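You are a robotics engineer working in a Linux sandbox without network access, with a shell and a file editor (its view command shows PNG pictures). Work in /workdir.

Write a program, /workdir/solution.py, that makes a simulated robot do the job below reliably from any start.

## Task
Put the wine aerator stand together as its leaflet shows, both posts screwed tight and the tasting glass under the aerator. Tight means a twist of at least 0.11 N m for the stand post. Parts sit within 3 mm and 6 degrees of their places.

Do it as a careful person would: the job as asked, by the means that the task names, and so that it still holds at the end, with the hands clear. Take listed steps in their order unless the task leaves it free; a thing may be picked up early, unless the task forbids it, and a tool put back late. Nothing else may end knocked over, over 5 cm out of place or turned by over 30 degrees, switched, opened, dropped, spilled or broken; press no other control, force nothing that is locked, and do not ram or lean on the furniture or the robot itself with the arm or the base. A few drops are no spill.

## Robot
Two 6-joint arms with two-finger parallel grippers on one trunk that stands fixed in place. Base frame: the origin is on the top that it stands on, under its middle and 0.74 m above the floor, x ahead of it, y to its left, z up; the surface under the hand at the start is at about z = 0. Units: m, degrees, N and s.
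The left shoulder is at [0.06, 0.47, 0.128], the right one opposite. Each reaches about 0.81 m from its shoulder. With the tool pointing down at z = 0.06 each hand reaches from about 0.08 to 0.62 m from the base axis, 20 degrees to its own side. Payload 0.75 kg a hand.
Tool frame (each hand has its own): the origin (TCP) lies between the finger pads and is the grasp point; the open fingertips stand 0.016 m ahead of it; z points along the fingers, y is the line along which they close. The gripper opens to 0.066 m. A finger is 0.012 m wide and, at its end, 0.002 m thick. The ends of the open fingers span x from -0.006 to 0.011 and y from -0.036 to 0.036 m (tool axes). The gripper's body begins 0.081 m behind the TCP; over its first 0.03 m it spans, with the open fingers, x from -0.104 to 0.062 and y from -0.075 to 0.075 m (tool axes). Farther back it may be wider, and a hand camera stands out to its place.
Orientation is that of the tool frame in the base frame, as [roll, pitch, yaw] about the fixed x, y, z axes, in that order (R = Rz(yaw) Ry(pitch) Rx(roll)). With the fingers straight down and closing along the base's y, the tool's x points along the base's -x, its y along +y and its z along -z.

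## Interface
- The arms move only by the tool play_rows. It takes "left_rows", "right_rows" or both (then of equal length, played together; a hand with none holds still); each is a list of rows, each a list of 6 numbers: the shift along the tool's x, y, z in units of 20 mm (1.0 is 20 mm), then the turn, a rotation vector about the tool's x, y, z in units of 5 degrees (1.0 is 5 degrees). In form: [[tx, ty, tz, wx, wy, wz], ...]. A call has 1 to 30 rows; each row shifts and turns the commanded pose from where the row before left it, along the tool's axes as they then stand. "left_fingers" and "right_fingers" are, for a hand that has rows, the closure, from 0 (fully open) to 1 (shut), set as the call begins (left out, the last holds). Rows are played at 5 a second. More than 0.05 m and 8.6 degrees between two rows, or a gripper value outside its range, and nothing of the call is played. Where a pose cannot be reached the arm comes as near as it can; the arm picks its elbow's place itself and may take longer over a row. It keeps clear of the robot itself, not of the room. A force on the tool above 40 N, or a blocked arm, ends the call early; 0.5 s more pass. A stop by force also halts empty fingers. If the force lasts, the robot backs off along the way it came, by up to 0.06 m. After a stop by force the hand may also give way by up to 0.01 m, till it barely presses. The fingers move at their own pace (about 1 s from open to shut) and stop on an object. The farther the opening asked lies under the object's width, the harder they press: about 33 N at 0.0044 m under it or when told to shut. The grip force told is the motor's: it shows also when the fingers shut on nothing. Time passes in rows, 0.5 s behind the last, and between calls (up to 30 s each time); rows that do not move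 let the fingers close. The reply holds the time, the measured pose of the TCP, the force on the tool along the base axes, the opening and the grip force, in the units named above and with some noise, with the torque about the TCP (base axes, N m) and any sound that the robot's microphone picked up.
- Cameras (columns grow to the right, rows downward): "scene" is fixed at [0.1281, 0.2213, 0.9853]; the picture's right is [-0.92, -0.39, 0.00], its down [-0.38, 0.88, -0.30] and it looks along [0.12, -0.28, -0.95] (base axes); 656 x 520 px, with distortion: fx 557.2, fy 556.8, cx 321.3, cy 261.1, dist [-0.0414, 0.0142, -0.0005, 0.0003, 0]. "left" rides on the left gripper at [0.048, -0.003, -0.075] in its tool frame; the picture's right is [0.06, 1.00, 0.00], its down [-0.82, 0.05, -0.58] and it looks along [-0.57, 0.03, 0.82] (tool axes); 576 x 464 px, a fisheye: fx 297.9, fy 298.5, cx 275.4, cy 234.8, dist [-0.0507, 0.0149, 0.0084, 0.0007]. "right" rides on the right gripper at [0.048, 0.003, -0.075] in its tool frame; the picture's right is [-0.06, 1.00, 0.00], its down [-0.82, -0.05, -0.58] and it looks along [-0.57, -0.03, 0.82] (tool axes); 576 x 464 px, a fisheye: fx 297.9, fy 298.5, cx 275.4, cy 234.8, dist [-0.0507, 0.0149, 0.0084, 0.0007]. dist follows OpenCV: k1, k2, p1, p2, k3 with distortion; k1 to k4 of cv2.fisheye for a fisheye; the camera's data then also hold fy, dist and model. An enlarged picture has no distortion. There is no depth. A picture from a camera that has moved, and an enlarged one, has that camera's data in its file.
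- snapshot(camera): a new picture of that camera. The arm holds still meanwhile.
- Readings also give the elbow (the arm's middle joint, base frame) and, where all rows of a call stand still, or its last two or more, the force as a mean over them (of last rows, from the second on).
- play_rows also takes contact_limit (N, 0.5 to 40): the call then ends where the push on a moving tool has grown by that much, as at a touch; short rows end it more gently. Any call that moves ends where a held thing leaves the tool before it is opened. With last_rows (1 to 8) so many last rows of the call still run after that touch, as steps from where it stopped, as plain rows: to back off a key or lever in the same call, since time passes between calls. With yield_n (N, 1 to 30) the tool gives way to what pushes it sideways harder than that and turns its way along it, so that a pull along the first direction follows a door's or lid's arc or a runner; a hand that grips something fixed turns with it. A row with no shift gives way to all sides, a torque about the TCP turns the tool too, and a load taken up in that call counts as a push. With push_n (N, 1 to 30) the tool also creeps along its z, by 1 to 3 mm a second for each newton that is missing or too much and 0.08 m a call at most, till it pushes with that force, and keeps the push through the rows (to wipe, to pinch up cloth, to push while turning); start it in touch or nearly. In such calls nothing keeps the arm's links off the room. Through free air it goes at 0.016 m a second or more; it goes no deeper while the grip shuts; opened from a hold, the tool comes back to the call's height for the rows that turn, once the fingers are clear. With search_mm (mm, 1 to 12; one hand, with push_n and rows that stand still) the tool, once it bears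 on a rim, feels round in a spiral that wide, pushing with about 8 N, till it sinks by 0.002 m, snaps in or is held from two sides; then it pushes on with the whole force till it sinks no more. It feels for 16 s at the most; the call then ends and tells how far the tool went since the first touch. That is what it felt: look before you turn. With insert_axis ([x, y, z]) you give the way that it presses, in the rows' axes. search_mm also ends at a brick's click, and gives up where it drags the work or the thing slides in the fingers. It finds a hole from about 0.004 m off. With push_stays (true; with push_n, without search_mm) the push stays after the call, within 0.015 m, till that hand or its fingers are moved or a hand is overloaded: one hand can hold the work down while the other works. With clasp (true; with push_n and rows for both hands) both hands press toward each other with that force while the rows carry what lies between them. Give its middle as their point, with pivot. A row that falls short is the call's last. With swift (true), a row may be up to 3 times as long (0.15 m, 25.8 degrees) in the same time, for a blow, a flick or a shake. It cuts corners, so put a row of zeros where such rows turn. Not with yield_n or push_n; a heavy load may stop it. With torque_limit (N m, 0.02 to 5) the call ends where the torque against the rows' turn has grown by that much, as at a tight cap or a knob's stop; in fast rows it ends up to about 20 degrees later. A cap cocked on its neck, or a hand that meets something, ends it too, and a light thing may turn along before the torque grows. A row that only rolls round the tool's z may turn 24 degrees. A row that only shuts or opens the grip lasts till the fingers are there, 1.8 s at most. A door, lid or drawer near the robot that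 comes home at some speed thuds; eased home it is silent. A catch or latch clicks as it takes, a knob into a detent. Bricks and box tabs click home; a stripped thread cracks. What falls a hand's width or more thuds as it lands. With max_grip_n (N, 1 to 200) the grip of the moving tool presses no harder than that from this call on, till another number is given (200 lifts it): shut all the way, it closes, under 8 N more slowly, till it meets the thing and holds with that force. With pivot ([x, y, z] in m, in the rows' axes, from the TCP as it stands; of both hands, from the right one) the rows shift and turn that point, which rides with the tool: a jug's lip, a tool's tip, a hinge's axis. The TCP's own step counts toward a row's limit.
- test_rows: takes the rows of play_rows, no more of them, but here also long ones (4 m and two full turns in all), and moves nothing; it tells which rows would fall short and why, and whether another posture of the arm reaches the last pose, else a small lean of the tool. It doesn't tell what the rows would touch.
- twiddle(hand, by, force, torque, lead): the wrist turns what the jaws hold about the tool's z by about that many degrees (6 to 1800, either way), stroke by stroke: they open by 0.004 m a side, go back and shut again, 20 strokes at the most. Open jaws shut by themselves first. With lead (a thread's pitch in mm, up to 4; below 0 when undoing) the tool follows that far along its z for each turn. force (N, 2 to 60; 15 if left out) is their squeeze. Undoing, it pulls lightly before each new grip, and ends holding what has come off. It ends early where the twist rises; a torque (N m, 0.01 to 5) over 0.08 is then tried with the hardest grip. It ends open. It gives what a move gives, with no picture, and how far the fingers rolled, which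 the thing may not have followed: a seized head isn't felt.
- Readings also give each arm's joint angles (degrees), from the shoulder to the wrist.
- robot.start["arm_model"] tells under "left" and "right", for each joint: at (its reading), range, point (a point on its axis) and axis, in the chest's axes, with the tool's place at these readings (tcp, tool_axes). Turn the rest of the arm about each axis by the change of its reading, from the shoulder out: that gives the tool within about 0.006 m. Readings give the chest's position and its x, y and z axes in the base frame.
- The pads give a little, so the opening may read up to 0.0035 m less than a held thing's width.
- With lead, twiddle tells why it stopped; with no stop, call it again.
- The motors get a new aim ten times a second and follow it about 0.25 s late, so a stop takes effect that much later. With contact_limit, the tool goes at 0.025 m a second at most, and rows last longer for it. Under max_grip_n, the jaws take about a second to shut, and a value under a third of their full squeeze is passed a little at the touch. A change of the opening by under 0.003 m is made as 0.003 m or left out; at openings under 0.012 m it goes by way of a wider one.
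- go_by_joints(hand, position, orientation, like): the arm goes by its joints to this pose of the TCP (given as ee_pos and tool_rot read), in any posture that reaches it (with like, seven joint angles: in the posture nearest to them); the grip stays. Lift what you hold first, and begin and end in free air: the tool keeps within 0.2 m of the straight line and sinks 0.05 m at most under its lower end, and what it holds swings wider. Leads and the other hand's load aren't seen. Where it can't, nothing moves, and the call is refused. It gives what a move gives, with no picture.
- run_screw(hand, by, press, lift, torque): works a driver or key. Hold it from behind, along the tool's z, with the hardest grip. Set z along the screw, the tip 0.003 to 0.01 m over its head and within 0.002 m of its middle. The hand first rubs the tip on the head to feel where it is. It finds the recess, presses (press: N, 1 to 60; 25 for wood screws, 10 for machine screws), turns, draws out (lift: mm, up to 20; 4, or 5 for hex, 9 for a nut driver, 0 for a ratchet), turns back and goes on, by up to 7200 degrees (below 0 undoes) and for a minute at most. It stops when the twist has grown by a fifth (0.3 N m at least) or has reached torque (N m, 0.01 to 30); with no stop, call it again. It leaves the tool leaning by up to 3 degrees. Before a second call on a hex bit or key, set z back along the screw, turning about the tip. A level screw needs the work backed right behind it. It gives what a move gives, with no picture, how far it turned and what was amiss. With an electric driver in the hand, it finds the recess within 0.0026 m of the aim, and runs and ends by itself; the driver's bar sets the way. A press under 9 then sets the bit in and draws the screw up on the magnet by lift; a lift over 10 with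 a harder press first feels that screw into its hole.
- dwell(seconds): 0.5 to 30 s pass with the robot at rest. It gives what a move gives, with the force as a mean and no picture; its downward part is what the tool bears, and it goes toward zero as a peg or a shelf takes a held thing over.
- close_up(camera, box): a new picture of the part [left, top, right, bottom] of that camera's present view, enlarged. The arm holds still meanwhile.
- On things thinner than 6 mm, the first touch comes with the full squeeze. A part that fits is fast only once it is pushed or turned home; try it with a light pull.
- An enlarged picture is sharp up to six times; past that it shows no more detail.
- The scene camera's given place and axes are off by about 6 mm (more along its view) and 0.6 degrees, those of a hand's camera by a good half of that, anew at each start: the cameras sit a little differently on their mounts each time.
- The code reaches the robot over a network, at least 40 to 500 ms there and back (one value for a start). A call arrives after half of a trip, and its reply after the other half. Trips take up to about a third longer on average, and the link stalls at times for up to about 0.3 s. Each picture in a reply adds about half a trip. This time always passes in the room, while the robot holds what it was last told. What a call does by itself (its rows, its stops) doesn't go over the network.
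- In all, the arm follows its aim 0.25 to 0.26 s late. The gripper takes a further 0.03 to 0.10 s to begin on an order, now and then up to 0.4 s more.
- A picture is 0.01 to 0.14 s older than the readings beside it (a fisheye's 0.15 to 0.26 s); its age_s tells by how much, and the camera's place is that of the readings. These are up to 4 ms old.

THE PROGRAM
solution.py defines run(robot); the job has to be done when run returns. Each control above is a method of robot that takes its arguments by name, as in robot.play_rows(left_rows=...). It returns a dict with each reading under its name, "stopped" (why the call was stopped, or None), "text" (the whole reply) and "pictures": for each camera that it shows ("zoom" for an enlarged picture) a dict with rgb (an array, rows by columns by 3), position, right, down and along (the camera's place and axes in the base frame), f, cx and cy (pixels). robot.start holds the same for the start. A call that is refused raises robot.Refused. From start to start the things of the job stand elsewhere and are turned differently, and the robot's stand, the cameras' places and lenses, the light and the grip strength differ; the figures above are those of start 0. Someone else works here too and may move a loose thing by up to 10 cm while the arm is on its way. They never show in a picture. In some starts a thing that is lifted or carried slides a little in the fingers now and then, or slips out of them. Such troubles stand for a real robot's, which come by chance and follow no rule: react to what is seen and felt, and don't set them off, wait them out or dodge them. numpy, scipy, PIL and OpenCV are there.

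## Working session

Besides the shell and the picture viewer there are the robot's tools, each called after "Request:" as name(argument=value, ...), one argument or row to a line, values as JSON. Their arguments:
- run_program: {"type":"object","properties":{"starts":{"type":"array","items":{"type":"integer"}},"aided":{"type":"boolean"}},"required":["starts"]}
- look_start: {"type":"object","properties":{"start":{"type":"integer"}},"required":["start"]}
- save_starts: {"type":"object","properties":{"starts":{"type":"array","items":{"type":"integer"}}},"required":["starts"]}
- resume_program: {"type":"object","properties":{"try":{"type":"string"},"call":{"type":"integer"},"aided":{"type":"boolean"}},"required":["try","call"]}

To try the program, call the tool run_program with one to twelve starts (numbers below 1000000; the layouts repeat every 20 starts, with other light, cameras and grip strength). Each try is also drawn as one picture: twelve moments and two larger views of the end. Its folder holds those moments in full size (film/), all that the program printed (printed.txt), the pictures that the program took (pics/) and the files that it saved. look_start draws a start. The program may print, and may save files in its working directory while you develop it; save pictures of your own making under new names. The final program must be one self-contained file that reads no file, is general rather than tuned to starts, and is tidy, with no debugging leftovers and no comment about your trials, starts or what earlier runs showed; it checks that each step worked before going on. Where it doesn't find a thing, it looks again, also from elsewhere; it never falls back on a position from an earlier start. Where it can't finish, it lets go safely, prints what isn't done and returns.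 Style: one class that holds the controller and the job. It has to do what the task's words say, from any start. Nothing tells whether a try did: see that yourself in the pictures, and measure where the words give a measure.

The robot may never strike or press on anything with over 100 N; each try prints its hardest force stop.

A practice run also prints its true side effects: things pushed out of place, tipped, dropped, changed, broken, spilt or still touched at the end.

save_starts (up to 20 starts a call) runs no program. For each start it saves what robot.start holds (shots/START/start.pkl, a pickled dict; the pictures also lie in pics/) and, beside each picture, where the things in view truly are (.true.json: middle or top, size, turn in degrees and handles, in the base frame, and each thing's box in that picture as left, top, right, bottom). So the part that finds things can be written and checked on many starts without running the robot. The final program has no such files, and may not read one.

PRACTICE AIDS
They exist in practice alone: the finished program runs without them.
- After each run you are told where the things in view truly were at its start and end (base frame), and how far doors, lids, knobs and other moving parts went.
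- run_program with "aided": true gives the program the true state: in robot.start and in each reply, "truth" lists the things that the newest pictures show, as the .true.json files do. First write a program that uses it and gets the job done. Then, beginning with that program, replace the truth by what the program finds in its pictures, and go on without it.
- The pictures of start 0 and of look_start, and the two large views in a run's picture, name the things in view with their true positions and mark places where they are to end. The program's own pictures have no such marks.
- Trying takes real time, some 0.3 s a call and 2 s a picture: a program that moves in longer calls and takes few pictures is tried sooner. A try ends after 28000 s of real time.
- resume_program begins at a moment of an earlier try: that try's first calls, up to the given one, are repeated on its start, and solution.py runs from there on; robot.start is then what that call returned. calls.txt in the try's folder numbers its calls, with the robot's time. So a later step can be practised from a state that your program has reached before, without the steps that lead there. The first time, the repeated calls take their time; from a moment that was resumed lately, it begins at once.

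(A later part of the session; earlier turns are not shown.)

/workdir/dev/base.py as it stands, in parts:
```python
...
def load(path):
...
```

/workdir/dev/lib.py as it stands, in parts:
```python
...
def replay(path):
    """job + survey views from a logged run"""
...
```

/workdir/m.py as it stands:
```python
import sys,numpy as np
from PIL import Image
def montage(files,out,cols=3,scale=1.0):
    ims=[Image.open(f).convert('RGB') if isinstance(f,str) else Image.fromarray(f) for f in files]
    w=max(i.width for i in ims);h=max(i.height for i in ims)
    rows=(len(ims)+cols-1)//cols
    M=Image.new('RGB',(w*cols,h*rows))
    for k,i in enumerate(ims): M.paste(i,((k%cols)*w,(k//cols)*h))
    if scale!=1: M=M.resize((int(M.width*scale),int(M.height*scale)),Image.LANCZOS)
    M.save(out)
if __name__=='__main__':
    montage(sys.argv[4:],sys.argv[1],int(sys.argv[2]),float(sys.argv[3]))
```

```bash
cd /workdir && cat src/40_arms.py src/50_finding.py
```

```text
# ---------------------------------------------------------------- arms (joint angles in radians)

def forward(shoulder, joints):
    """Tool poses, elbows and wrists for joint angles."""
    upper = Rotation.from_euler("ZY", joints[..., :2])
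    fore = Rotation.from_euler("ZY", np.stack([joints[..., 0], joints[..., 1] + joints[..., 2]], -1))
    elbow = shoulder + upper.apply(UPPER_ARM)
    wrist = elbow + fore.apply((0, 0, FOREARM))
    pose = np.zeros(joints.shape[:-1] + (4, 4))
    pose[..., :3, :3] = (fore * Rotation.from_euler("ZYZ", joints[..., 3:])).as_matrix()
    pose[..., :3, 3] = wrist + HAND * pose[..., :3, 2]
    pose[..., 3, 3] = 1
    return pose, elbow, wrist


def backward(shoulder, pose):
    """Elbow-up joint angles for tool poses; the elbow comes out straight where they are too far."""
    x, y, z = np.moveaxis(pose[..., :3, 3] - HAND * pose[..., :3, 2] - shoulder, -1, 0)
    span, upper, crank = np.sqrt(x * x + y * y + z * z), np.linalg.norm(UPPER_ARM), np.arctan2(*UPPER_ARM[::2])
    inner = np.arccos(np.clip((upper ** 2 + span ** 2 - FOREARM ** 2) / (2 * upper * span), -1, 1))
    bend = np.arccos(np.clip((span ** 2 - upper ** 2 - FOREARM ** 2) / (2 * upper * FOREARM), -1, 1))
    waist, pitch = np.arctan2(y, x), np.arctan2(np.hypot(x, y), z) - inner
    fore = Rotation.from_euler("ZY", np.stack([waist, pitch + bend], -1)).as_matrix()
    rest = np.swapaxes(fore, -1, -2) @ pose[..., :3, :3]
    return np.stack([waist, pitch - crank, bend + crank, np.arctan2(rest[..., 1, 2], rest[..., 0, 2]),
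                     np.arccos(np.clip(rest[..., 2, 2], -1, 1)), np.arctan2(rest[..., 2, 1], -rest[..., 2, 0])], -1)


def in_range(joints):
    """Whether postures keep off the joints' ends, and keep the gripper's outrigger off the forearm."""
    folded = (np.abs(joints[..., 5]) > np.radians(120)) & (joints[..., 4] > np.radians(98))
    return np.all((joints > JOINT_RANGE[0]) & (joints < JOINT_RANGE[1]), -1) & ~folded


def leverage(joints):
    """How hard gravity pulls on each joint; about 1 with its links level."""
    _, lift, elbow, twist, pitch, _ = np.moveaxis(joints, -1, 0)
    fore = lift + elbow
    hand = np.sin(fore) * np.cos(pitch) + np.cos(fore) * np.sin(pitch) * np.cos(twist)
    pull = np.zeros(joints.shape)
    pull[..., 1] = 0.6 * np.sin(lift + 0.2) + 0.35 * np.sin(fore) + 0.07 * hand
    pull[..., 2] = 0.85 * np.sin(fore) + 0.15 * hand
    pull[..., 3] = -np.sin(fore) * np.sin(pitch) * np.sin(twist)
    pull[..., 4] = np.sin(fore) * np.cos(pitch) * np.cos(twist) + np.cos(fore) * np.sin(pitch)
    return pull


def friction_band(joints):
    """How far each joint's command has to lead before the joint follows."""
    return FRICTION + LOADED_FRICTION * np.abs(leverage(joints))


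def read_pose(reply, side):
    pose = frame(reply[f"{side}_ee_pos"])
    pose[:3, :3] = Rotation.from_euler("xyz", reply[f"{side}_tool_rot"], degrees=True).as_matrix()
    return pose


def make_arm(side, start):
    """An arm's state. Its errors: place of its stand, joint offsets, sag, camera mount and local drift."""
    model = start["arm_model"][side]
    shoulder = np.add(start["chest position"], (*model["point"][0][:2], 0))
    pose = read_pose(start, side)
    return SimpleNamespace(
        side=side, shoulder=shoulder, joints=backward(shoulder, pose), slack=np.zeros(6),
        gap=start[f"{side}_finger_gap"], mount=inverse(pose) @ make_view(start["pictures"][side]).pose,
        errors=np.zeros(ERROR_SIZES.shape), covariance=np.diag(ERROR_SIZES.ravel() ** 2),
        seen_from=pose, held=None, grip=None)


def true_tool(arm, joints, errors=None):
    """Where the tool really is at these joint readings."""
    stand, offsets, sag, _, drift = arm.errors if errors is None else errors
    pose = forward(arm.shoulder, joints + offsets + sag * leverage(joints))[0]
    return displaced(np.eye(4), stand, arm.shoulder) @ pose @ frame(drift[:3], drift[3:])


def true_mount(arm, errors=None):
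    return displaced(arm.mount, (arm.errors if errors is None else errors)[3])


def true_camera(arm, joints, errors=None):
    return true_tool(arm, joints, errors) @ true_mount(arm, errors)


def joints_for(arm, poses):
    """The joint readings at which the tool really is at these poses."""
    stand, offsets, sag, _, drift = arm.errors
    joints = backward(arm.shoulder, inverse(displaced(np.eye(4), stand, arm.shoulder)) @ poses
                      @ inverse(frame(drift[:3], drift[3:])))
    return np.where(joints[..., 2:3] > JOINT_RANGE[0, 2] - 0.1,
                    joints - offsets - sag * leverage(joints - offsets), 0.0)


def sensitivity(arm, predict):
    """How the pose predict(errors) moves with each of the arm's errors."""
    pose = predict(arm.errors)
    nudges = 1e-6 * np.eye(arm.errors.size).reshape(-1, *arm.errors.shape)
    return np.column_stack([difference(predict(arm.errors + nudge), pose) for nudge in nudges]) / 1e-6


def learn(arm, predict, measured, information):
    """Iterated Kalman update of the arm's errors from a measurement of the pose predict(errors)."""
    prior = arm.errors
    for _ in range(3):
        slope = sensitivity(arm, predict)
        covariance = np.linalg.inv(np.linalg.inv(arm.covariance) + slope.T @ information @ slope)
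        surprise = difference(measured, predict(arm.errors)) + slope @ (arm.errors - prior).ravel()
        arm.errors = prior + (covariance @ slope.T @ information @ surprise).reshape(prior.shape)
    arm.covariance = (covariance + covariance.T) / 2


def forget_drift(arm, joints):
    """The local drift fades as the tool leaves the place where it was measured."""
    pose = forward(arm.shoulder, joints)[0]
    moved = np.linalg.norm(difference(pose, arm.seen_from) * [1, 1, 1, 0.2, 0.2, 0.2])
    keep = np.ones(arm.errors.shape)
    keep[4] = np.exp(-(moved + 0.01) / 0.15)
    arm.errors, arm.seen_from = arm.errors * keep, pose
    arm.covariance = arm.covariance * np.outer(keep, keep) + np.diag((ERROR_SIZES ** 2 * (1 - keep ** 2)).ravel())


def rows_along(poses):
    """Rows for play_rows that lead through the poses."""
    steps = [inverse(before) @ after for before, after in zip(poses, poses[1:])]
    return [[*map(float, step[:3, 3] / 0.02), *map(float, np.degrees(rotation_vector(step[:3, :3])) / 5)]
            for step in steps]


# ---------------------------------------------------------------- the gripper's form

def on_fingers(points, gap):
    """Points of one finger (mm, y counted from its pad) on both fingers, in the tool frame."""
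    points = np.asarray(points) / 1000 + (0, gap / 2, 0)
    return points, points * (1, -1, 1)


def finger_outline(gap):
    rows = []
    for side, corners in zip((1, -1), on_fingers(FINGER_EDGES, gap)):
        outwards = (1, 0, 0), (0, -side, 0), (0, -side, 0)
        rows += [segment(*ends, outward, LIGHTER, 0.0015)[1:-1] for ends, outward in zip(corners, outwards)]
    return np.vstack(rows)


def finger_points(gap):
    sections = [np.array([np.interp(z, FINGER_SECTIONS[:, 0], column) for column in FINGER_SECTIONS.T])
                for z in np.linspace(-74, 16, 13)]
    return on_fingers([(x, y, z) for z, back, front, inner, outer in sections
                       for x in (back, (back + front) / 2, front) for y in (inner, outer)], gap)


def mask_fingers(view, mount, gap):
    """Marks what the fingers cover in a hand camera's view as unusable."""
    local = SimpleNamespace(**{**vars(view), "pose": mount})
    for side, (upper, tip, inner) in zip((1, -1), on_fingers(FINGER_EDGES, gap)):
        corners = [(0.035, side * 0.3, -0.04), upper[0] + (0.008, side * 0.02, 0), upper[0], upper[1], *tip, inner[1],
                   inner[1] + 0.8 * (inner[1] - inner[0]), (-0.3, side * gap, -0.2), (-0.1, side * 0.3, -0.15)]
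        border = np.vstack([np.linspace(a, b, 12) for a, b in zip(corners, corners[1:] + corners[:1])])
        polygon = [np.round(project(local, border)).astype(np.int32)]
        cv2.fillPoly(view.usable, polygon, 0)
        cv2.polylines(view.usable, polygon, True, 0, 5)


def box_points(low, high, step=14):
    axes = [np.linspace(a, b, int((b - a) / step) + 2) for a, b in zip(low, high)]
    grid = np.stack(np.meshgrid(*axes), -1).reshape(-1, 3)
    return grid[np.any((grid == low) | (grid == high), 1)] / 1000


GRIPPER_BODY = np.vstack([box_points(low, high) for low, high in GRIPPER_BOXES])


# ---------------------------------------------------------------- room to move

def distance_to(shape, points):
    """Distance from points in a shape's frame to its hull."""
    if shape.round:
        cells = np.stack([np.hypot(points[..., 0], points[..., 1]), points[..., 2] + FAR], -1) * 1000
        return FAR - sample(shape.nearness, cells)
    over = np.abs(points - (0, 0, shape.height / 2)) - (*shape.half, shape.height / 2)
    return np.linalg.norm(np.maximum(over, 0), axis=-1) + np.minimum(over.max(-1), 0)


def room(tools, points, bodies):
    """For each tool pose, the least distance between its points and the bodies, given as (shape, pose)."""
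    least = np.full(len(tools), FAR)
    middle = (points.min(0) + points.max(0)) / 2
    size = np.linalg.norm(points - middle, axis=1).max()
    for shape, pose in bodies:
        local = inverse(pose) @ tools
        centres = local[:, :3, :3] @ middle + local[:, :3, 3]
        near = np.linalg.norm(centres - (0, 0, shape.height / 2), axis=1) < size + shape.reach + FAR / 2
        if near.any():
            placed = points @ np.swapaxes(local[near, :3, :3], 1, 2) + local[near, None, :3, 3]
            least[near] = np.minimum(least[near], distance_to(shape, placed).min(1))
    return least


def arm_room(arm, joints, bodies, gap, load=()):
    """For each posture, how far the forearm, the gripper and the points of its load stay from the bodies."""
    least = room(true_tool(arm, joints), np.vstack([GRIPPER_BODY, *finger_points(gap), *load]), bodies)
    forearm = np.linspace(*forward(arm.shoulder, joints)[1:], 9)
    for shape, pose in bodies:
        least = np.minimum(least, distance_to(shape, apply(inverse(pose), forearm)).min(0) - LINK_RADIUS)
    return least


def route(arm, goal, bodies, load):
    """Postures that lead to the goal posture with room to spare: straight, or by the shortest detour found."""
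    ends = np.array([arm.joints, goal])
    tools = true_tool(arm, ends)
    tight = np.minimum(arm_room(arm, ends, bodies, arm.gap, load) - 0.002, TRAVEL_ROOM)

    def is_free(corners):
        for a, b in zip(corners, corners[1:]):
            path = np.linspace(a, b, int(np.abs(b - a).max() / 0.025) + 2)
            away = np.linalg.norm(true_tool(arm, path)[:, None, :3, 3] - tools[:, :3, 3], axis=2)
            needed = np.minimum((tight + 0.1 * away).min(1), TRAVEL_ROOM)
            if any((arm_room(arm, path[k::4], bodies, arm.gap, load) < needed[k::4]).any()
                   for k in range(min(4, len(path)))):
                return False
        return True

    rng = np.random.default_rng(0)
    lifts = [joints_for(arm, raised(tools, height)) for height in (0.02, 0.05, 0.09, 0.14)]
    lifts += [ends - (0, angle, 0, 0, 0, 0) for angle in (0.05, 0.1, 0.17, 0.25, 0.35)]
    detours = [[], *([a] for a, _ in lifts), *([b] for _, b in lifts), *([a, b] for a, _ in lifts for _, b in lifts)]
    detours += [[ends.mean(0) + rng.normal(size=6) * (0.2, 0.25, 0.25, 0.1, 0.2, 0.3) - (0, 0.15, 0, 0, 0, 0)]
                for _ in range(60)]
    ways = [np.array([ends[0], *detour, goal]) for detour in detours if all(map(in_range, detour))]
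    for way in sorted(ways, key=lambda way: step_sizes(true_tool(arm, way)).sum()):
        if is_free(way):
            return way[1:]
    raise Blocked(f"the {arm.side} arm has no free way")


def surface_points(shape):
    if not shape.round:
        return box_points(np.r_[-shape.half, 0] * 1000, np.r_[shape.half, shape.height] * 1000)
    heights = np.linspace(0, shape.height, int(shape.height / 0.01) + 2)
    return np.vstack([ring(np.interp(z, *shape.profile.T[::-1]), z)[::3, 0] for z in heights])


def step_sizes(poses):
    """Lengths of the steps between poses; a turn counts like the way of a point 0.3 m off its axis."""
    cosine = (np.sum(poses[1:, :3, :3] * poses[:-1, :3, :3], (1, 2)) - 1) / 2
    return np.maximum(np.linalg.norm(np.diff(poses[:, :3, 3], axis=0), axis=1), 0.3 * np.arccos(np.clip(cosine, -1, 1)))


# ---------------------------------------------------------------- finding things

def find_board(view):
    """The work board's pose from an overview: the rectangle with most green inside its border and least outside."""
    smooth = cv2.GaussianBlur(view.rgb, (0, 0), 1.5)
    redness = np.log((smooth[..., 0] + 8) / (smooth[..., 1] + 8))
    lit = smooth[..., 1] > 40
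    green = np.clip((np.percentile(redness[lit], 3) + 0.12 - redness) / 0.04, 0, 1) * lit
    shape = SHAPES["board"]
    border = slab_outline(shape, np.array([0, 0, 1.0]))[::2]
    shifts = np.mgrid[0.15:0.55:0.008, -0.2:0.2:0.008, 0:1].reshape(3, -1).T
    best = (-1, None)
    for angle in np.radians(np.arange(-12, 13, 2)):
        inner, outer = (sample(green, project(view, shifts[:, None] + apply(spun(angle), border[:, 0] + k * border[:, 2])))
                        for k in (-0.01, 0.01))
        score = (inner - outer).mean(1)
        if score.max() > best[0]:
            best = score.max(), frame(shifts[score.argmax()]) @ spun(angle)
    return fit([view], outliner([(shape, np.eye(4))]), best[1], spread(0.005, 0, 0, 1))
```

```bash
cd /workdir && cat src/60_controller.py dev/logged.py dev/lib.py dev/build.py
```

```text
class StandAssembler:
    """Drives both arms and does the job."""

    def __init__(self, robot):
        self.robot = robot
        self.arms = [make_arm(side, robot.start) for side in ("left", "right")]
        self.things = {}

    # ------------------------------------------------------------ moving

    def take_readings(self, reply):
        for arm in self.arms:
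            joints = backward(arm.shoulder, read_pose(reply, arm.side))
            band = friction_band(joints)
            arm.slack = np.clip(arm.slack - (joints - arm.joints), -band, band)
            arm.joints, arm.gap = joints, reply[f"{arm.side}_finger_gap"]
        return reply

    def tool(self, arm):
        return true_tool(arm, arm.joints)

    def play(self, arm, rows, **options):
        if "fingers" in options:
            options[f"{arm.side}_fingers"] = float(np.clip(options.pop("fingers"), 0, 1))
        return self.take_readings(self.robot.play_rows(**{f"{arm.side}_rows": rows}, **options))

    def follow(self, arm, path, stride, **options):
        """Leads the joints through the path, each command ahead by what the joint's friction swallows."""
        commands = [arm.joints + arm.slack]
        for before, after in zip([arm.joints, *path], path):
            lead = np.where(np.abs(after - before) > 0.0006, np.sign(after - before) * friction_band(after),
                            commands[-1] - before)
            commands.append(after + lead)
        fine = np.vstack([commands[:1], *(np.linspace(a, b, 9)[1:] for a, b in zip(commands, commands[1:]))])
        way = np.r_[0, np.cumsum(step_sizes(forward(arm.shoulder, fine)[0]) + 1e-9)]
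        count = int(1.57 * way[-1] / stride) + 1
        marks = way[-1] * (1 - np.cos(np.linspace(0, np.pi, count + 1))) / 2
        commands = np.column_stack([np.interp(marks, way, column) for column in fine.T])
        for first in range(0, count, 29):
            part = commands[first:first + 30]
            arm.slack = arm.slack + part[-1] - part[0]
            reply = self.play(arm, rows_along(forward(arm.shoulder, part)[0]) + [[0.0] * 6], **options)
            if reply["stopped"]:
                raise Setback(f"the {arm.side} arm was stopped: {reply['stopped']}")

    def slide(self, arm, goal, stride=0.015):
        """Moves the tool straight to a pose."""
        start = self.tool(arm)
        count = int(step_sizes(np.array([start, goal]))[0] / 0.015) + 1
        path = joints_for(arm, np.array(between(start, goal, count)))
        if not path.any(1).all():
            raise Setback(f"the {arm.side} arm cannot reach far enough")
        self.follow(arm, path, stride)

    def settle(self, arm, goal, point=(0, 0, 0), tolerance=0.0008, slop=0.002):
        """Corrects the tool until a point that rides with it is where the goal puts it; slop is for the height."""
        for _ in range(8):
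            tool = self.tool(arm)
            miss = apply(goal, point) - apply(tool, point)
            if np.hypot(*miss[:2]) < tolerance and abs(miss[2]) < slop \
                    and np.linalg.norm(difference(goal, tool)[3:]) < 0.012:
                return
            self.slide(arm, goal)

    def obstacles(self, but=()):
        """Everything to keep off. Until the parts are found, all the space that they may stand in counts."""
        bodies = [(SHAPES["table"], frame((0.3, 0, -SHAPES["table"].height))), (SHAPES["trunk"], np.eye(4)),
                  *((SHAPES["arm stand"], frame((*arm.shoulder[:2], 0))) for arm in self.arms)]
        if "board" in self.things:
            bodies.append((SHAPES["leaflet"], self.things["board"].pose @ LEAFLET))
        if "base" not in self.things:
            bodies.append((SHAPES["unknown"], frame((0.3, 0, 0))))
        return bodies + self.bodies(but)

    def travel(self, arm, goal):
        """Takes the arm, and what it holds, through free air to a posture."""
        load = [apply(arm.grip, surface_points(arm.held.shape))] if arm.held else []
        self.follow(arm, route(arm, goal, self.obstacles(but=[arm.held]), load), 0.025 if arm.held else 0.04)

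    def own_side(self, arm, position, heading=0, lean=0):
        """The posture for a pose that is given for the left arm; mirrored for the right one."""
        sign = np.sign(arm.shoulder[1])
        return joints_for(arm, tool_pose(np.multiply(position, (1, sign, 1)), sign * heading, lean))

    def park(self, arm):
        goal = self.own_side(arm, PARKED)
        if np.abs(goal - arm.joints).max() > 0.1:
            self.travel(arm, goal)

    def set_gap(self, arm, gap, **options):
        return self.play(arm, [[0.0] * 6] * 3, fingers=1 - gap / OPEN, **options)

    # ------------------------------------------------------------ looking

    def bodies(self, but=()):
        """Everything that is known to be there, as (shape, pose)."""
        for arm in self.arms:
            if arm.held:
                arm.held.pose = self.tool(arm) @ arm.grip
        return [(shape, thing.pose @ place) for thing in self.things.values() if not any(thing is b for b in but)
                for shape, place in thing.members]

    def shoot(self, arm):
        """A picture from the resting hand, placed by what is known of the arm."""
        self.play(arm, [[0.0] * 6])
        view = make_view(self.robot.snapshot(camera=arm.side)["pictures"][arm.side])
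        view.arm, view.joints, view.gap, view.frame = arm, arm.joints, arm.gap, view.usable
        return view

    def calibrate_mount(self, arm, views):
        """Finds out how the camera sits on the gripper from where it sees the fingers."""
        mount = true_mount(arm)
        local = [SimpleNamespace(**{**vars(view), "pose": mount, "usable": view.frame}) for view in views]
        found = fit(local, lambda view, _: finger_outline(view.gap), np.eye(4), np.diag(ERROR_SIZES[3]), mount[:3, 3])
        if found.score > 0.4:
            learn(arm, lambda errors: true_mount(arm, errors), inverse(found.pose) @ mount,
                  found.information / len(views))

    def locate(self, view):
        """Places a hand camera's view by the board and the base in it, and learns the arm's errors from that."""
        def camera(errors):
            return true_camera(arm, view.joints, errors)

        arm = view.arm
        forget_drift(arm, view.joints)
        view.pose, view.usable = camera(arm.errors), view.frame.copy()
        mask_fingers(view, true_mount(arm), view.gap)
        slope = sensitivity(arm, camera)
        marks = [self.things[name] for name in ("board", "base") if name in self.things]
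        members = [(shape, thing.pose @ place) for thing in marks for shape, place in thing.members]
        found = fit([view], outliner(members, self.bodies(but=marks)), np.eye(4),
                    np.linalg.cholesky(slope @ arm.covariance @ slope.T), view.pose[:3, 3])
        view.score = found.score
        if found.score > 0.35:
            learn(arm, camera, inverse(found.pose) @ view.pose, found.information)
            view.pose = camera(arm.errors)
        return view

    def look(self, arm):
        return self.locate(self.shoot(arm))

    def survey(self):
        """Pictures of the whole work area from both hands."""
        views = []
        for arm in self.arms:
            for place in SURVEY:
                self.travel(arm, self.own_side(arm, *place))
                views.append(self.shoot(arm))
            self.park(arm)
        return views

    def calibrate(self, views, board_doubt):
        """Learns both arms' errors afresh from the views, and moves the board to where the arms agree that it is."""
        for arm in self.arms:
            sizes = ERROR_SIZES.copy()
            sizes[0, :2] += board_doubt
            arm.errors, arm.covariance = np.zeros(sizes.shape), np.diag(sizes.ravel() ** 2)
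            self.calibrate_mount(arm, [view for view in views if view.arm is arm])
        for view in views:
            self.locate(view)
        for view in views:
            self.locate(view)
        if board_doubt:
            left, right = (arm.errors[0, :2] for arm in self.arms)
            turn = (left[0] - right[0]) / (self.arms[0].shoulder[1] - self.arms[1].shoulder[1])
            board = self.things["board"]
            board.pose = spun(turn) @ frame((*-(left + right) / 2, 0)) @ board.pose

    def inspect(self, arm, target, count, distance=0.09):
        """Up to so many close pictures of a point, from directions as different as the arm can manage."""
        tools = np.array([tool_pose(target, heading, lean) @ spun(np.radians(roll)) @ frame((-0.012, 0, -distance))
                          for heading in range(0, 360, 30) for lean in (0, 20, 40) for roll in (0, 90, 180, 270)
                          if lean or not roll])
        joints = joints_for(arm, tools)
        tools, joints = tools[in_range(joints)], joints[in_range(joints)]
        eyes = (tools @ true_mount(arm))[:, :3, 3]
        blocked = [is_hidden(target[None] + 0.04 * unit(eye - target), eye, self.bodies())[0] for eye in eyes]
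        cost = 0.05 * np.abs(joints - arm.joints).max(1) + np.array(blocked)
        cost[arm_room(arm, joints, self.obstacles(), arm.gap) < TRAVEL_ROOM] = np.inf
        views = []
        while len(views) < count and np.isfinite(cost).any():
            best = np.argmin(cost)
            cost[best] = np.inf
            try:
                self.travel(arm, joints[best])
            except Blocked:
                continue
            views.append(self.look(arm))
            cost += np.exp(4 * (unit(eyes - target) @ unit(eyes[best] - target) - 1))
        return views
import pickle
np.set_printoptions(precision=2,suppress=True,linewidth=170)
class Logged:
    def __init__(s,robot):
        s.r=robot;s.start=robot.start;s.Refused=robot.Refused;s.note=None;s.n=0;s.add('start',{},robot.start)
    def add(s,n,k,r):
        r=dict(r);s.last=r;s.n+=1
        if 'truth' in r: s.truth=r['truth']
        r['pictures']={c:dict(p,rgb=cv2.imencode('.png',p['rgb'],[cv2.IMWRITE_PNG_COMPRESSION,1])[1]) for c,p in r.get('pictures',{}).items()}
        with open('log.pkl','ab') as f: pickle.dump((n,k,r,s.note),f)
    def __getattr__(s,n):
        def f(**k):
            r=getattr(s.r,n)(**k); s.add(n,k,r); return r
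        return f
def mm(d): return np.r_[d[:3]*1e3,np.degrees(d[3:])]
def from_truth(job,start):
    n=0
    for t in start['truth']:
        k=t['name'].split()[-1];c=t['centre']
        if k=='board': job.things[k]=make_thing(k,frame((c[0],c[1],0)))
        elif k=='post': n+=1;job.things[f'post {n}']=make_thing(k,frame((c[0],c[1],.01)))
        elif k in SHAPES: job.things[k]=make_thing(k,frame((c[0],c[1],t['foot_top_z'][0])))
def spy(job,p,w=.08):
    v=make_view(job.robot.start['pictures']['scene']);c=project(v,np.array(p));w=w*v.focal[0]/np.linalg.norm(v.pose[:3,3]-p)
    return job.robot.close_up(camera='scene',box=[int(c[0]-w*1.26),int(c[1]-w),int(c[0]+w*1.26),int(c[1]+w)])
def zoom(job,arm,p,w=.04):
    v=make_view(job.robot.start['pictures'][arm.side]);v.pose=true_camera(arm,arm.joints);c=project(v,np.array(p));w=w*v.focal[0]/np.linalg.norm(v.pose[:3,3]-p)
    w=min(w,200);c=np.clip(c,(w*1.24+1,w+1),(575-w*1.24,463-w))
    return job.robot.close_up(camera=arm.side,box=[int(c[0]-w*1.24),int(c[1]-w),int(c[0]+w*1.24),int(c[1]+w)])
import sys,glob; sys.path.insert(0,'/workdir/dev'); sys.path.insert(0,'/workdir')
import json,pickle,time
from base import load
from m import montage
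exec(compile(''.join(open(f).read() for f in sorted(glob.glob('/workdir/src/*.py'))),'/workdir/dev/_cat.py','exec'))
open('/workdir/dev/_cat.py','w').write(''.join(open(f).read() for f in sorted(glob.glob('/workdir/src/*.py'))))
np.set_printoptions(precision=2,suppress=True,linewidth=170)
def pic(f):
    p=json.load(open(f+'.json'));p['rgb']=cv2.imread(f+'.png')[...,::-1].copy();return p
def overlay(v,items,sc=1,crop=None):
    im=cv2.resize(v.rgb.astype(np.uint8),None,fx=sc,fy=sc,interpolation=cv2.INTER_CUBIC);allp=[]
    for of,T in items:
        o=of(v,T)
        if not len(o): continue
        o,p,n,_=trace(v,o,T,T[:3,3])
        if not len(o): continue
        off,st=find_edges(v,p,n,o[:,3],3);w=(st*np.exp(-.5*(off/.7)**2)).max(1);allp.append(p)
        for q,ww in zip(p,w): cv2.circle(im,tuple(int(x) for x in np.round(((q+.5)*sc-.5)*16)),16,(0,255,0) if ww>.2 else (0,60,255),-1,cv2.LINE_AA,4)
    if crop and allp:
        c=((np.vstack(allp).min(0)+np.vstack(allp).max(0))/2*sc).astype(int);x=np.clip(c[0]-crop//2,0,max(0,im.shape[1]-crop));y=np.clip(c[1]-crop//2,0,max(0,im.shape[0]-crop))
        im=im[y:y+crop,x:x+crop]
    return im
def lying(c,tilt,az,h):
    T=spun(np.radians(az))@frame(rotvec=(0,np.radians(tilt),0));T[:3,3]=np.array(c)-T[:3,2]*h/2;return T
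def replay(path):
    """job + survey views from a logged run"""
    L=load(path+'/log.pkl');job=StandAssembler(SimpleNamespace(start=L[0][2]));views=[]
    for e in L[1:]:
        if e[0]=='play_rows': job.take_readings(e[2])
        elif e[0]=='snapshot' and e[1]['camera']!='scene':
            arm=job.arms[e[1]['camera']=='right'];v=make_view(e[2]['pictures'][arm.side]);v.arm,v.joints,v.gap,v.frame=arm,arm.joints,arm.gap,v.usable;v.note=e[3];views.append(v)
    job.things['board']=make_thing('board',find_board(make_view(L[0][2]['pictures']['scene'])).pose)
    job.calibrate(views[:12],.02);job.calibrate(views[:12],0)
    return job,views,L
def mm(d): return np.r_[d[:3]*1e3,np.degrees(d[3:])]
"""build.py [experiment.py]: src/*.py (+ logging wrapper + experiment) -> solution.py"""
import sys,glob
src=''.join(open(f).read() for f in sorted(glob.glob('/workdir/src/*.py')))
if len(sys.argv)>1:
    src+='\n'+open('/workdir/dev/logged.py').read()+'\n'+open(sys.argv[1]).read()
open('/workdir/solution.py','w').write(src)
compile(src,'solution.py','exec')
```

```bash
cd /workdir && ls runs runs/015_start3 | head -60 && cat m.py dev/base.py dev/e3.py dev/e4.py dev/e5.py && python3 -c "
import json
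t=json.load(open('shots/0/pics/000_scene.true.json')) if __import__('os').path.exists('shots/0/pics/000_scene.true.json') else None
print(json.dumps(t)[:3500])"; ls shots/0 shots/0/pics
```

```text
runs:
002_start1
003_start6
004_start3
005_start13
005_start3
005_start7
006_start9
007_start9
008_start0
008_start1
008_start11
008_start16
008_start17
008_start8
009_start3
010_start3
011_start3
012_start0
012_start16
012_start6
012_start9
013_start3
014_start1
014_start11
014_start15
014_start17
014_start2
014_start8
015_start3

runs/015_start3:
calls.txt
film
film.png
log.pkl
pics
printed.txt
solution.py
import sys,numpy as np
from PIL import Image
def montage(files,out,cols=3,scale=1.0):
    ims=[Image.open(f).convert('RGB') if isinstance(f,str) else Image.fromarray(f) for f in files]
    w=max(i.width for i in ims);h=max(i.height for i in ims)
    rows=(len(ims)+cols-1)//cols
    M=Image.new('RGB',(w*cols,h*rows))
    for k,i in enumerate(ims): M.paste(i,((k%cols)*w,(k//cols)*h))
    if scale!=1: M=M.resize((int(M.width*scale),int(M.height*scale)),Image.LANCZOS)
    M.save(out)
if __name__=='__main__':
    montage(sys.argv[4:],sys.argv[1],int(sys.argv[2]),float(sys.argv[3]))
import numpy as np, pickle, time, cv2
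from scipy.spatial.transform import Rotation as Rot
def pose(r,h):
    T=np.eye(4);T[:3,:3]=Rot.from_euler('xyz',r[h+'_tool_rot'],degrees=True).as_matrix();T[:3,3]=r[h+'_ee_pos'];return T
def mk(p,yaw=0,tilt=0,roll=0):
    """tool down, turned about its z by roll, leaned forward by tilt, then yawed"""
    T=np.eye(4);T[:3,:3]=Rot.from_euler('ZYZ',[yaw,-tilt,roll],degrees=True).as_matrix()@np.diag([-1,1,-1.]);T[:3,3]=p;return T
def rows(A,B,step=0.025,ang=7):
    d=B[:3,3]-A[:3,3]; w=Rot.from_matrix(A[:3,:3].T@B[:3,:3]).as_rotvec()
    n=int(max(1,np.ceil(np.linalg.norm(d)/step),np.ceil(np.degrees(np.linalg.norm(w))/ang)))
    out=[];R=A[:3,:3]
    for i in range(n):
        out.append([float(x) for x in list(R.T@d/n/0.02)+list(np.degrees(w)/n/5)]); R=R@Rot.from_rotvec(w/n).as_matrix()
    return out
class Logged:
    def __init__(s,robot):
        s.r=robot;s.start=robot.start;s.Refused=robot.Refused;s.log=[];s.note=None;s.add('start',{},robot.start)
    def add(s,n,k,r):
        r=dict(r)
        r['pictures']={c:dict(p,rgb=cv2.imencode('.png',p['rgb'])[1]) for c,p in r.get('pictures',{}).items()}
        with open('log.pkl','ab') as f: pickle.dump((n,k,r,s.note),f)
    def __getattr__(s,n):
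        def f(**k):
            r=getattr(s.r,n)(**k); s.add(n,k,r); return r
        return f
def load(path):
    out=[]
    with open(path,'rb') as f:
        while True:
            try: e=pickle.load(f)
            except EOFError: break
            for p in e[2]['pictures'].values(): p['rgb']=cv2.imdecode(p['rgb'],1)
            out.append(e)
    return out
def run(robot):
    robot=Logged(robot);job=StandAssembler(robot);from_truth(job,robot.start);L,R=job.arms
    for a in job.arms:
        v=make_view(robot.start['pictures'][a.side]);job.calibrate_mount(a,v);print(job.locate(a,v).score)
    B=job.things['base'].pose;stud=apply(B,(0,POST_Y,.016))
    def go(a,T): job.follow(a,[joints_for(a,T)],.04)
    for T in(tool_pose((.25,-.25,.2),60,20),tool_pose((.33,-.2,.2),10,0),tool_pose(stud+(-.10,-.13,.055),60,50)):
        go(R,T);print(job.look(R).score)
    for T in(tool_pose((.25,.25,.22),-70,20),tool_pose((.33,.2,.22),10,0)):
        go(L,T);print(job.look(L).score)
    post=job.things['post 1'];P=post.pose[:3,3]
    G=tool_pose(P+(0,0,.108),-50)@frame((-.003,0,0))
    go(L,raised(G,.08));job.settle(L,raised(G,.08));v=job.look(L)
    f=fit([v],outliner(post.members),post.pose,spread(.003,.0005,.1,0));print('post',f.score,mm(difference(f.pose,post.pose)))
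    job.slide(L,raised(G,.02));job.settle(L,raised(G,.02));print(robot.n,mm(difference(job.tool(L),raised(G,.02))))
    job.slide(L,G);print(mm(difference(job.tool(L),G)));job.settle(L,G);print(robot.n,mm(difference(job.tool(L),G)))
    job.look(L)
    r=job.set_gap(L,0);r=job.play(L,[[0]*6]*3);print(L.gap,r['left_finger_force'])
    L.held,L.grip=post,inverse(job.tool(L))@post.pose
    job.look(L)
    job.slide(L,raised(G,.05));print(mm(difference(job.tool(L),raised(G,.05))));job.settle(L,raised(G,.05));print(robot.n,mm(difference(job.tool(L),raised(G,.05))))
    def inhand():
        v=job.look(L);job.bodies()
        f=fit([v],outliner(post.members),post.pose,spread(.001,.002,1,0),job.tool(L)[:3,3]);print('inhand',v.score,f.score,mm(difference(f.pose,post.pose)),'drift',mm(L.errors[4]))
        L.grip=inverse(job.tool(L))@f.pose;robot.note=(v.pose,f.pose);zoom(job,L,f.pose[:3,3],.03);robot.note=None
    inhand()
    def aim(h):
        T=frame(stud+(0,0,h))@spun(-.2)@inverse(L.grip);job.slide(L,T,.01);n=robot.n;e=mm(difference(job.tool(L)@L.grip,T@L.grip));job.settle(L,T,L.grip[:3,3]);print('aim',h,e,robot.n-n,mm(difference(job.tool(L)@L.grip,T@L.grip)))
    aim(.03);inhand();aim(.016)
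    T=frame(stud+(0,0,.002))@spun(-.2)@inverse(L.grip)
    job.slide(L,T,.003);print(robot.n,mm(difference(job.tool(L)@L.grip,frame(stud))),robot.last['left_ft_force'])
    job.set_gap(L,.034);L.held=None;post.pose=frame(stud+(0,0,.004))
    def at(roll,z=0):
        T=tool_pose(stud+(0,0,.112+z),0);q=joints_for(L,T)
        return T@spun(np.radians(roll)-q[5])
    def see():
        v=job.look(L);f=fit([v],outliner(post.members),post.pose,spread(.001,.002,1,0));print('  post',v.score,f.score,mm(difference(f.pose,frame(stud))))
        robot.note=(v.pose,f.pose);zoom(job,R,stud+(0,0,.015),.03);robot.note=None
    for k in range(9):
        job.slide(L,at(-20),.04);job.slide(L,at(-100),.04);job.settle(L,at(-100));see()
        job.set_gap(L,0);out=[]
        for i in range(10):
            q=L.joints.copy();r=job.play(L,[[0,0,.002,0,0,1.]]*4,torque_limit=.45)
            out.append((np.degrees(L.joints[5]),r['left_ft_torque'][2]*100,r['left_ft_force'][2],np.hypot(*r['left_ft_force'][:2])))
            if r['stopped'] or 'sound' in r['text']: print(r['text']);break
        print(k,robot.n);print(np.array(out).T)
        job.set_gap(L,.034)
        if r['stopped']:break
    see()
def run(robot):
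    robot=Logged(robot);job=StandAssembler(robot)
    job.things['board']=make_thing('board',find_board(make_view(robot.start['pictures']['scene'])).pose)
    views=job.survey()
    robot.snapshot(camera='scene')
    job.calibrate(views,.02);a=np.array([v.score for v in views]);job.calibrate(views,0)
    print(mm(difference(job.things['board'].pose,np.eye(4))),a.min().round(2),np.array([v.score for v in views]))
def run(robot):
    robot=Logged(robot);job=StandAssembler(robot)
    job.things['board']=make_thing('board',find_board(make_view(robot.start['pictures']['scene'])).pose)
    views=job.survey();job.calibrate(views,.02)
    from_truth(job,robot.start);B=job.things['base'].pose
    job.things['block']=make_thing('block',B@frame((-.04,-.17,0)))
    job.calibrate(views,0)
    look=job.look
    for name in('post 1','dish','glass','base','aerator','strainer','block','bridge'):
        t=job.things[name];p=apply(t.pose,(0,0,t.shape.height*.6));arm=job.arms[int(p[1]<-.005)];job.park(job.arms[int(p[1]>=-.005)])
        def lk(arm):
            robot.note=name;v=look(arm);zoom(job,arm,p,t.shape.reach*1.1);return v
        job.look=lk
        print(name,len(job.inspect(arm,p,5,.1 if t.shape.reach>.06 else .08)))
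{"time_s": 0.0, "things": [{"name": "steel drip dish", "centre": [0.23, 0.171, 0.018], "size": [0.058, 0.058, 0.016], "yaw": -107.0, "tilt": 0, "foot_top_z": [0.01, 0.026], "box": [259, 369, 295, 405]}, {"name": "stemless tasting glass", "centre": [0.191, 0.051, 0.046], "size": [0.056, 0.055, 0.072], "yaw": 41.0, "tilt": 0, "foot_top_z": [0.01, 0.082], "box": [310, 310, 342, 346]}, {"name": "oak bridge", "centre": [0.429, -0.23, 0.026], "size": [0.16, 0.052, 0.012], "yaw": -90.0, "tilt": 0, "foot_top_z": [0.02, 0.032], "box": [239, 111, 299, 191]}, {"name": "wine aerator", "centre": [0.275, -0.249, 0.03], "size": [0.054, 0.054, 0.085], "yaw": -178.0, "tilt": 68, "foot_top_z": [-0.015, 0.076], "box": [336, 143, 367, 190]}, {"name": "sediment strainer", "centre": [0.204, -0.301, 0.023], "size": [0.056, 0.056, 0.026], "yaw": 33.0, "tilt": 0, "foot_top_z": [0.01, 0.036], "box": [377, 146, 407, 175]}, {"name": "stand post", "centre": [0.414, 0.17, 0.084], "size": [0.022, 0.022, 0.147], "yaw": -90.0, "tilt": 0, "foot_top_z": [0.01, 0.157], "box": [154, 322, 171, 340]}, {"name": "stand post", "centre": [0.414, 0.255, 0.084], "size": [0.022, 0.022, 0.147], "yaw": -90.0, "tilt": 0, "foot_top_z": [0.01, 0.157], "box": [127, 373, 166, 396]}, {"name": "slate stand base", "centre": [0.324, 0.0, 0.024], "size": [0.18, 0.11, 0.028], "yaw": -90.0, "tilt": 0, "foot_top_z": [0.01, 0.038], "box": [223, 222, 317, 335]}, {"name": "aerator stand work board", "centre": [0.344, 0.0, 0.031], "size": [0.77, 0.33, 0.062], "yaw": -90.0, "tilt": 0, "foot_top_z": [0.0, 0.062], "box": [74, 79, 417, 502]}, {"name": "aerator stand leaflet", "centre": [0.632, -0.013, 0.133], "size": [0.42, 0.193, 0.265], "yaw": -90.0, "tilt": 0, "foot_top_z": [0.0, 0.265], "box": [-16, 23, 221, 331]}]}
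shots/0:
pics
start.pkl

shots/0/pics:
000_left.json
000_left.png
000_left.true.json
000_right.json
000_right.png
000_right.true.json
000_scene.json
000_scene.png
000_scene.true.json
```

View /workdir/start0/pics/000_scene.png

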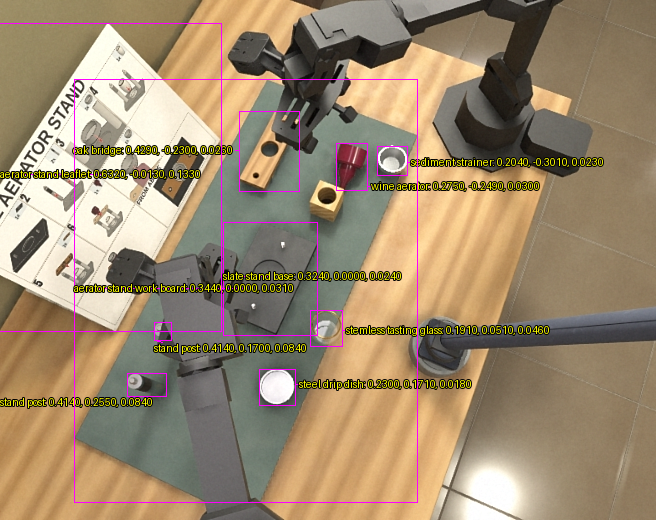

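```bash
cd /workdir && cat > dev/t7.py <<'EOF'
import json
for s in range(20):
    t=json.load(open(f'/workdir/shots/{s}/pics/000_scene.true.json'))['things']
    d={x['name'].split()[-1]:x for x in t}
    print(s,' '.join(f"{k[:3]}({d[k]['centre'][0]:.3f},{d[k]['centre'][1]:+.3f},{d[k]['centre'][2]:.3f},t{d[k]['tilt']})" if k in d else k[:3]+'(-)' for k in('base','dish','glass','aerator','strainer')))
EOF
python3 dev/t7.py; cat > dev/t8.py <<'EOF'
from lib import *
job,views,L=replay(sys.argv[1])
montage([v.rgb.astype(np.uint8) for v in views[:12]],'/workdir/v/a.png',4,.72)
EOF
cd dev && time python3 t8.py ../runs/014_start1
```

```text
0 bas(0.324,+0.000,0.024,t0) dis(0.230,+0.171,0.018,t0) gla(0.191,+0.051,0.046,t0) aer(0.275,-0.249,0.030,t68) str(0.204,-0.301,0.023,t0)
1 bas(0.324,+0.000,0.024,t0) dis(0.184,+0.067,0.018,t0) gla(0.120,+0.227,0.028,t78) aer(0.213,-0.111,0.053,t0) str(0.252,-0.258,0.023,t0)
2 bas(0.274,+0.000,0.024,t0) dis(0.131,+0.077,0.018,t0) gla(0.136,+0.230,0.046,t0) aer(0.167,-0.272,0.053,t0) str(0.169,-0.021,0.023,t0)
3 bas(0.324,+0.000,0.024,t0) dis(0.288,+0.186,0.018,t0) gla(0.183,+0.145,0.046,t0) aer(0.206,-0.009,0.053,t0) str(0.197,-0.265,0.023,t0)
4 bas(0.324,-0.050,0.024,t0) dis(0.186,+0.180,0.018,t0) gla(0.234,+0.085,0.046,t0) aer(0.216,-0.113,0.053,t0) str(0.244,-0.330,0.023,t0)
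5 bas(0.324,+0.000,0.024,t0) dis(0.186,+0.228,0.018,t0) gla(0.279,+0.176,0.046,t0) aer(0.193,+0.115,0.053,t0) str(0.245,-0.250,0.023,t0)
6 bas(0.324,-0.050,0.024,t0) dis(0.216,-0.126,0.018,t0) gla(0.220,+0.020,0.046,t0) aer(0.196,-0.340,0.053,t0) str(0.234,-0.251,0.023,t0)
7 bas(0.324,+0.000,0.024,t0) dis(0.274,+0.170,0.018,t0) gla(0.267,+0.276,0.046,t0) aer(0.207,-0.256,0.053,t0) str(0.240,-0.356,0.023,t0)
8 bas(0.324,+0.000,0.024,t0) dis(0.177,+0.141,0.018,t22) gla(0.185,+0.246,0.046,t0) aer(0.188,-0.061,0.053,t0) str(0.197,-0.268,0.023,t0)
9 bas(0.274,+0.000,0.024,t0) dis(0.125,-0.046,0.017,t20) gla(0.135,+0.233,0.046,t0) aer(0.234,-0.170,0.055,t0) str(0.198,-0.266,0.023,t0)
10 bas(0.324,-0.050,0.024,t0) dis(0.229,+0.123,0.018,t0) gla(0.192,-0.034,0.046,t0) aer(0.183,-0.294,0.053,t0) str(0.279,-0.377,0.023,t0)
11 bas(0.324,+0.000,0.024,t0) dis(0.225,+0.149,0.018,t0) gla(0.217,-0.014,0.046,t0) aer(0.191,-0.262,0.053,t0) str(0.171,-0.140,0.021,t37)
12 bas(0.324,-0.050,0.024,t0) dis(0.262,+0.133,0.018,t0) gla(0.248,+0.236,0.046,t0) aer(0.192,-0.025,0.053,t0) str(0.281,-0.306,0.023,t0)
13 bas(0.324,+0.000,0.024,t0) dis(0.185,+0.130,0.018,t0) gla(0.279,+0.153,0.046,t0) aer(0.207,-0.034,0.053,t0) str(0.265,-0.336,0.023,t0)
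14 bas(0.324,+0.000,0.024,t0) dis(0.199,+0.046,0.018,t0) gla(0.212,+0.164,0.046,t0) aer(0.194,-0.286,0.053,t0) str(0.212,-0.070,0.023,t0)
15 bas(0.324,+0.050,0.024,t0) dis(0.214,+0.009,0.018,t0) gla(0.209,+0.341,0.046,t0) aer(0.247,-0.212,0.053,t0) str(0.280,-0.286,0.023,t0)
16 bas(0.274,+0.000,0.024,t0) dis(0.184,+0.183,0.018,t0) gla(0.087,+0.035,0.027,t78) aer(0.142,-0.117,0.053,t0) str(0.187,-0.259,0.023,t0)
17 bas(0.324,+0.000,0.024,t0) dis(0.181,-0.062,0.018,t0) gla(0.235,+0.278,0.046,t0) aer(0.209,-0.148,0.030,t68) str(0.261,-0.273,0.023,t0)
18 bas(0.324,+0.000,0.024,t0) dis(0.186,+0.249,0.018,t0) gla(0.285,+0.166,0.046,t0) aer(0.203,-0.142,0.053,t0) str(0.222,-0.249,0.023,t0)
19 bas(0.324,+0.000,0.024,t0) dis(0.246,+0.158,0.018,t0) gla(0.233,+0.263,0.046,t0) aer(0.184,-0.146,0.053,t0) str(0.220,-0.309,0.023,t0)
real	0m4.606s
user	0m6.998s
sys	0m0.366s
```

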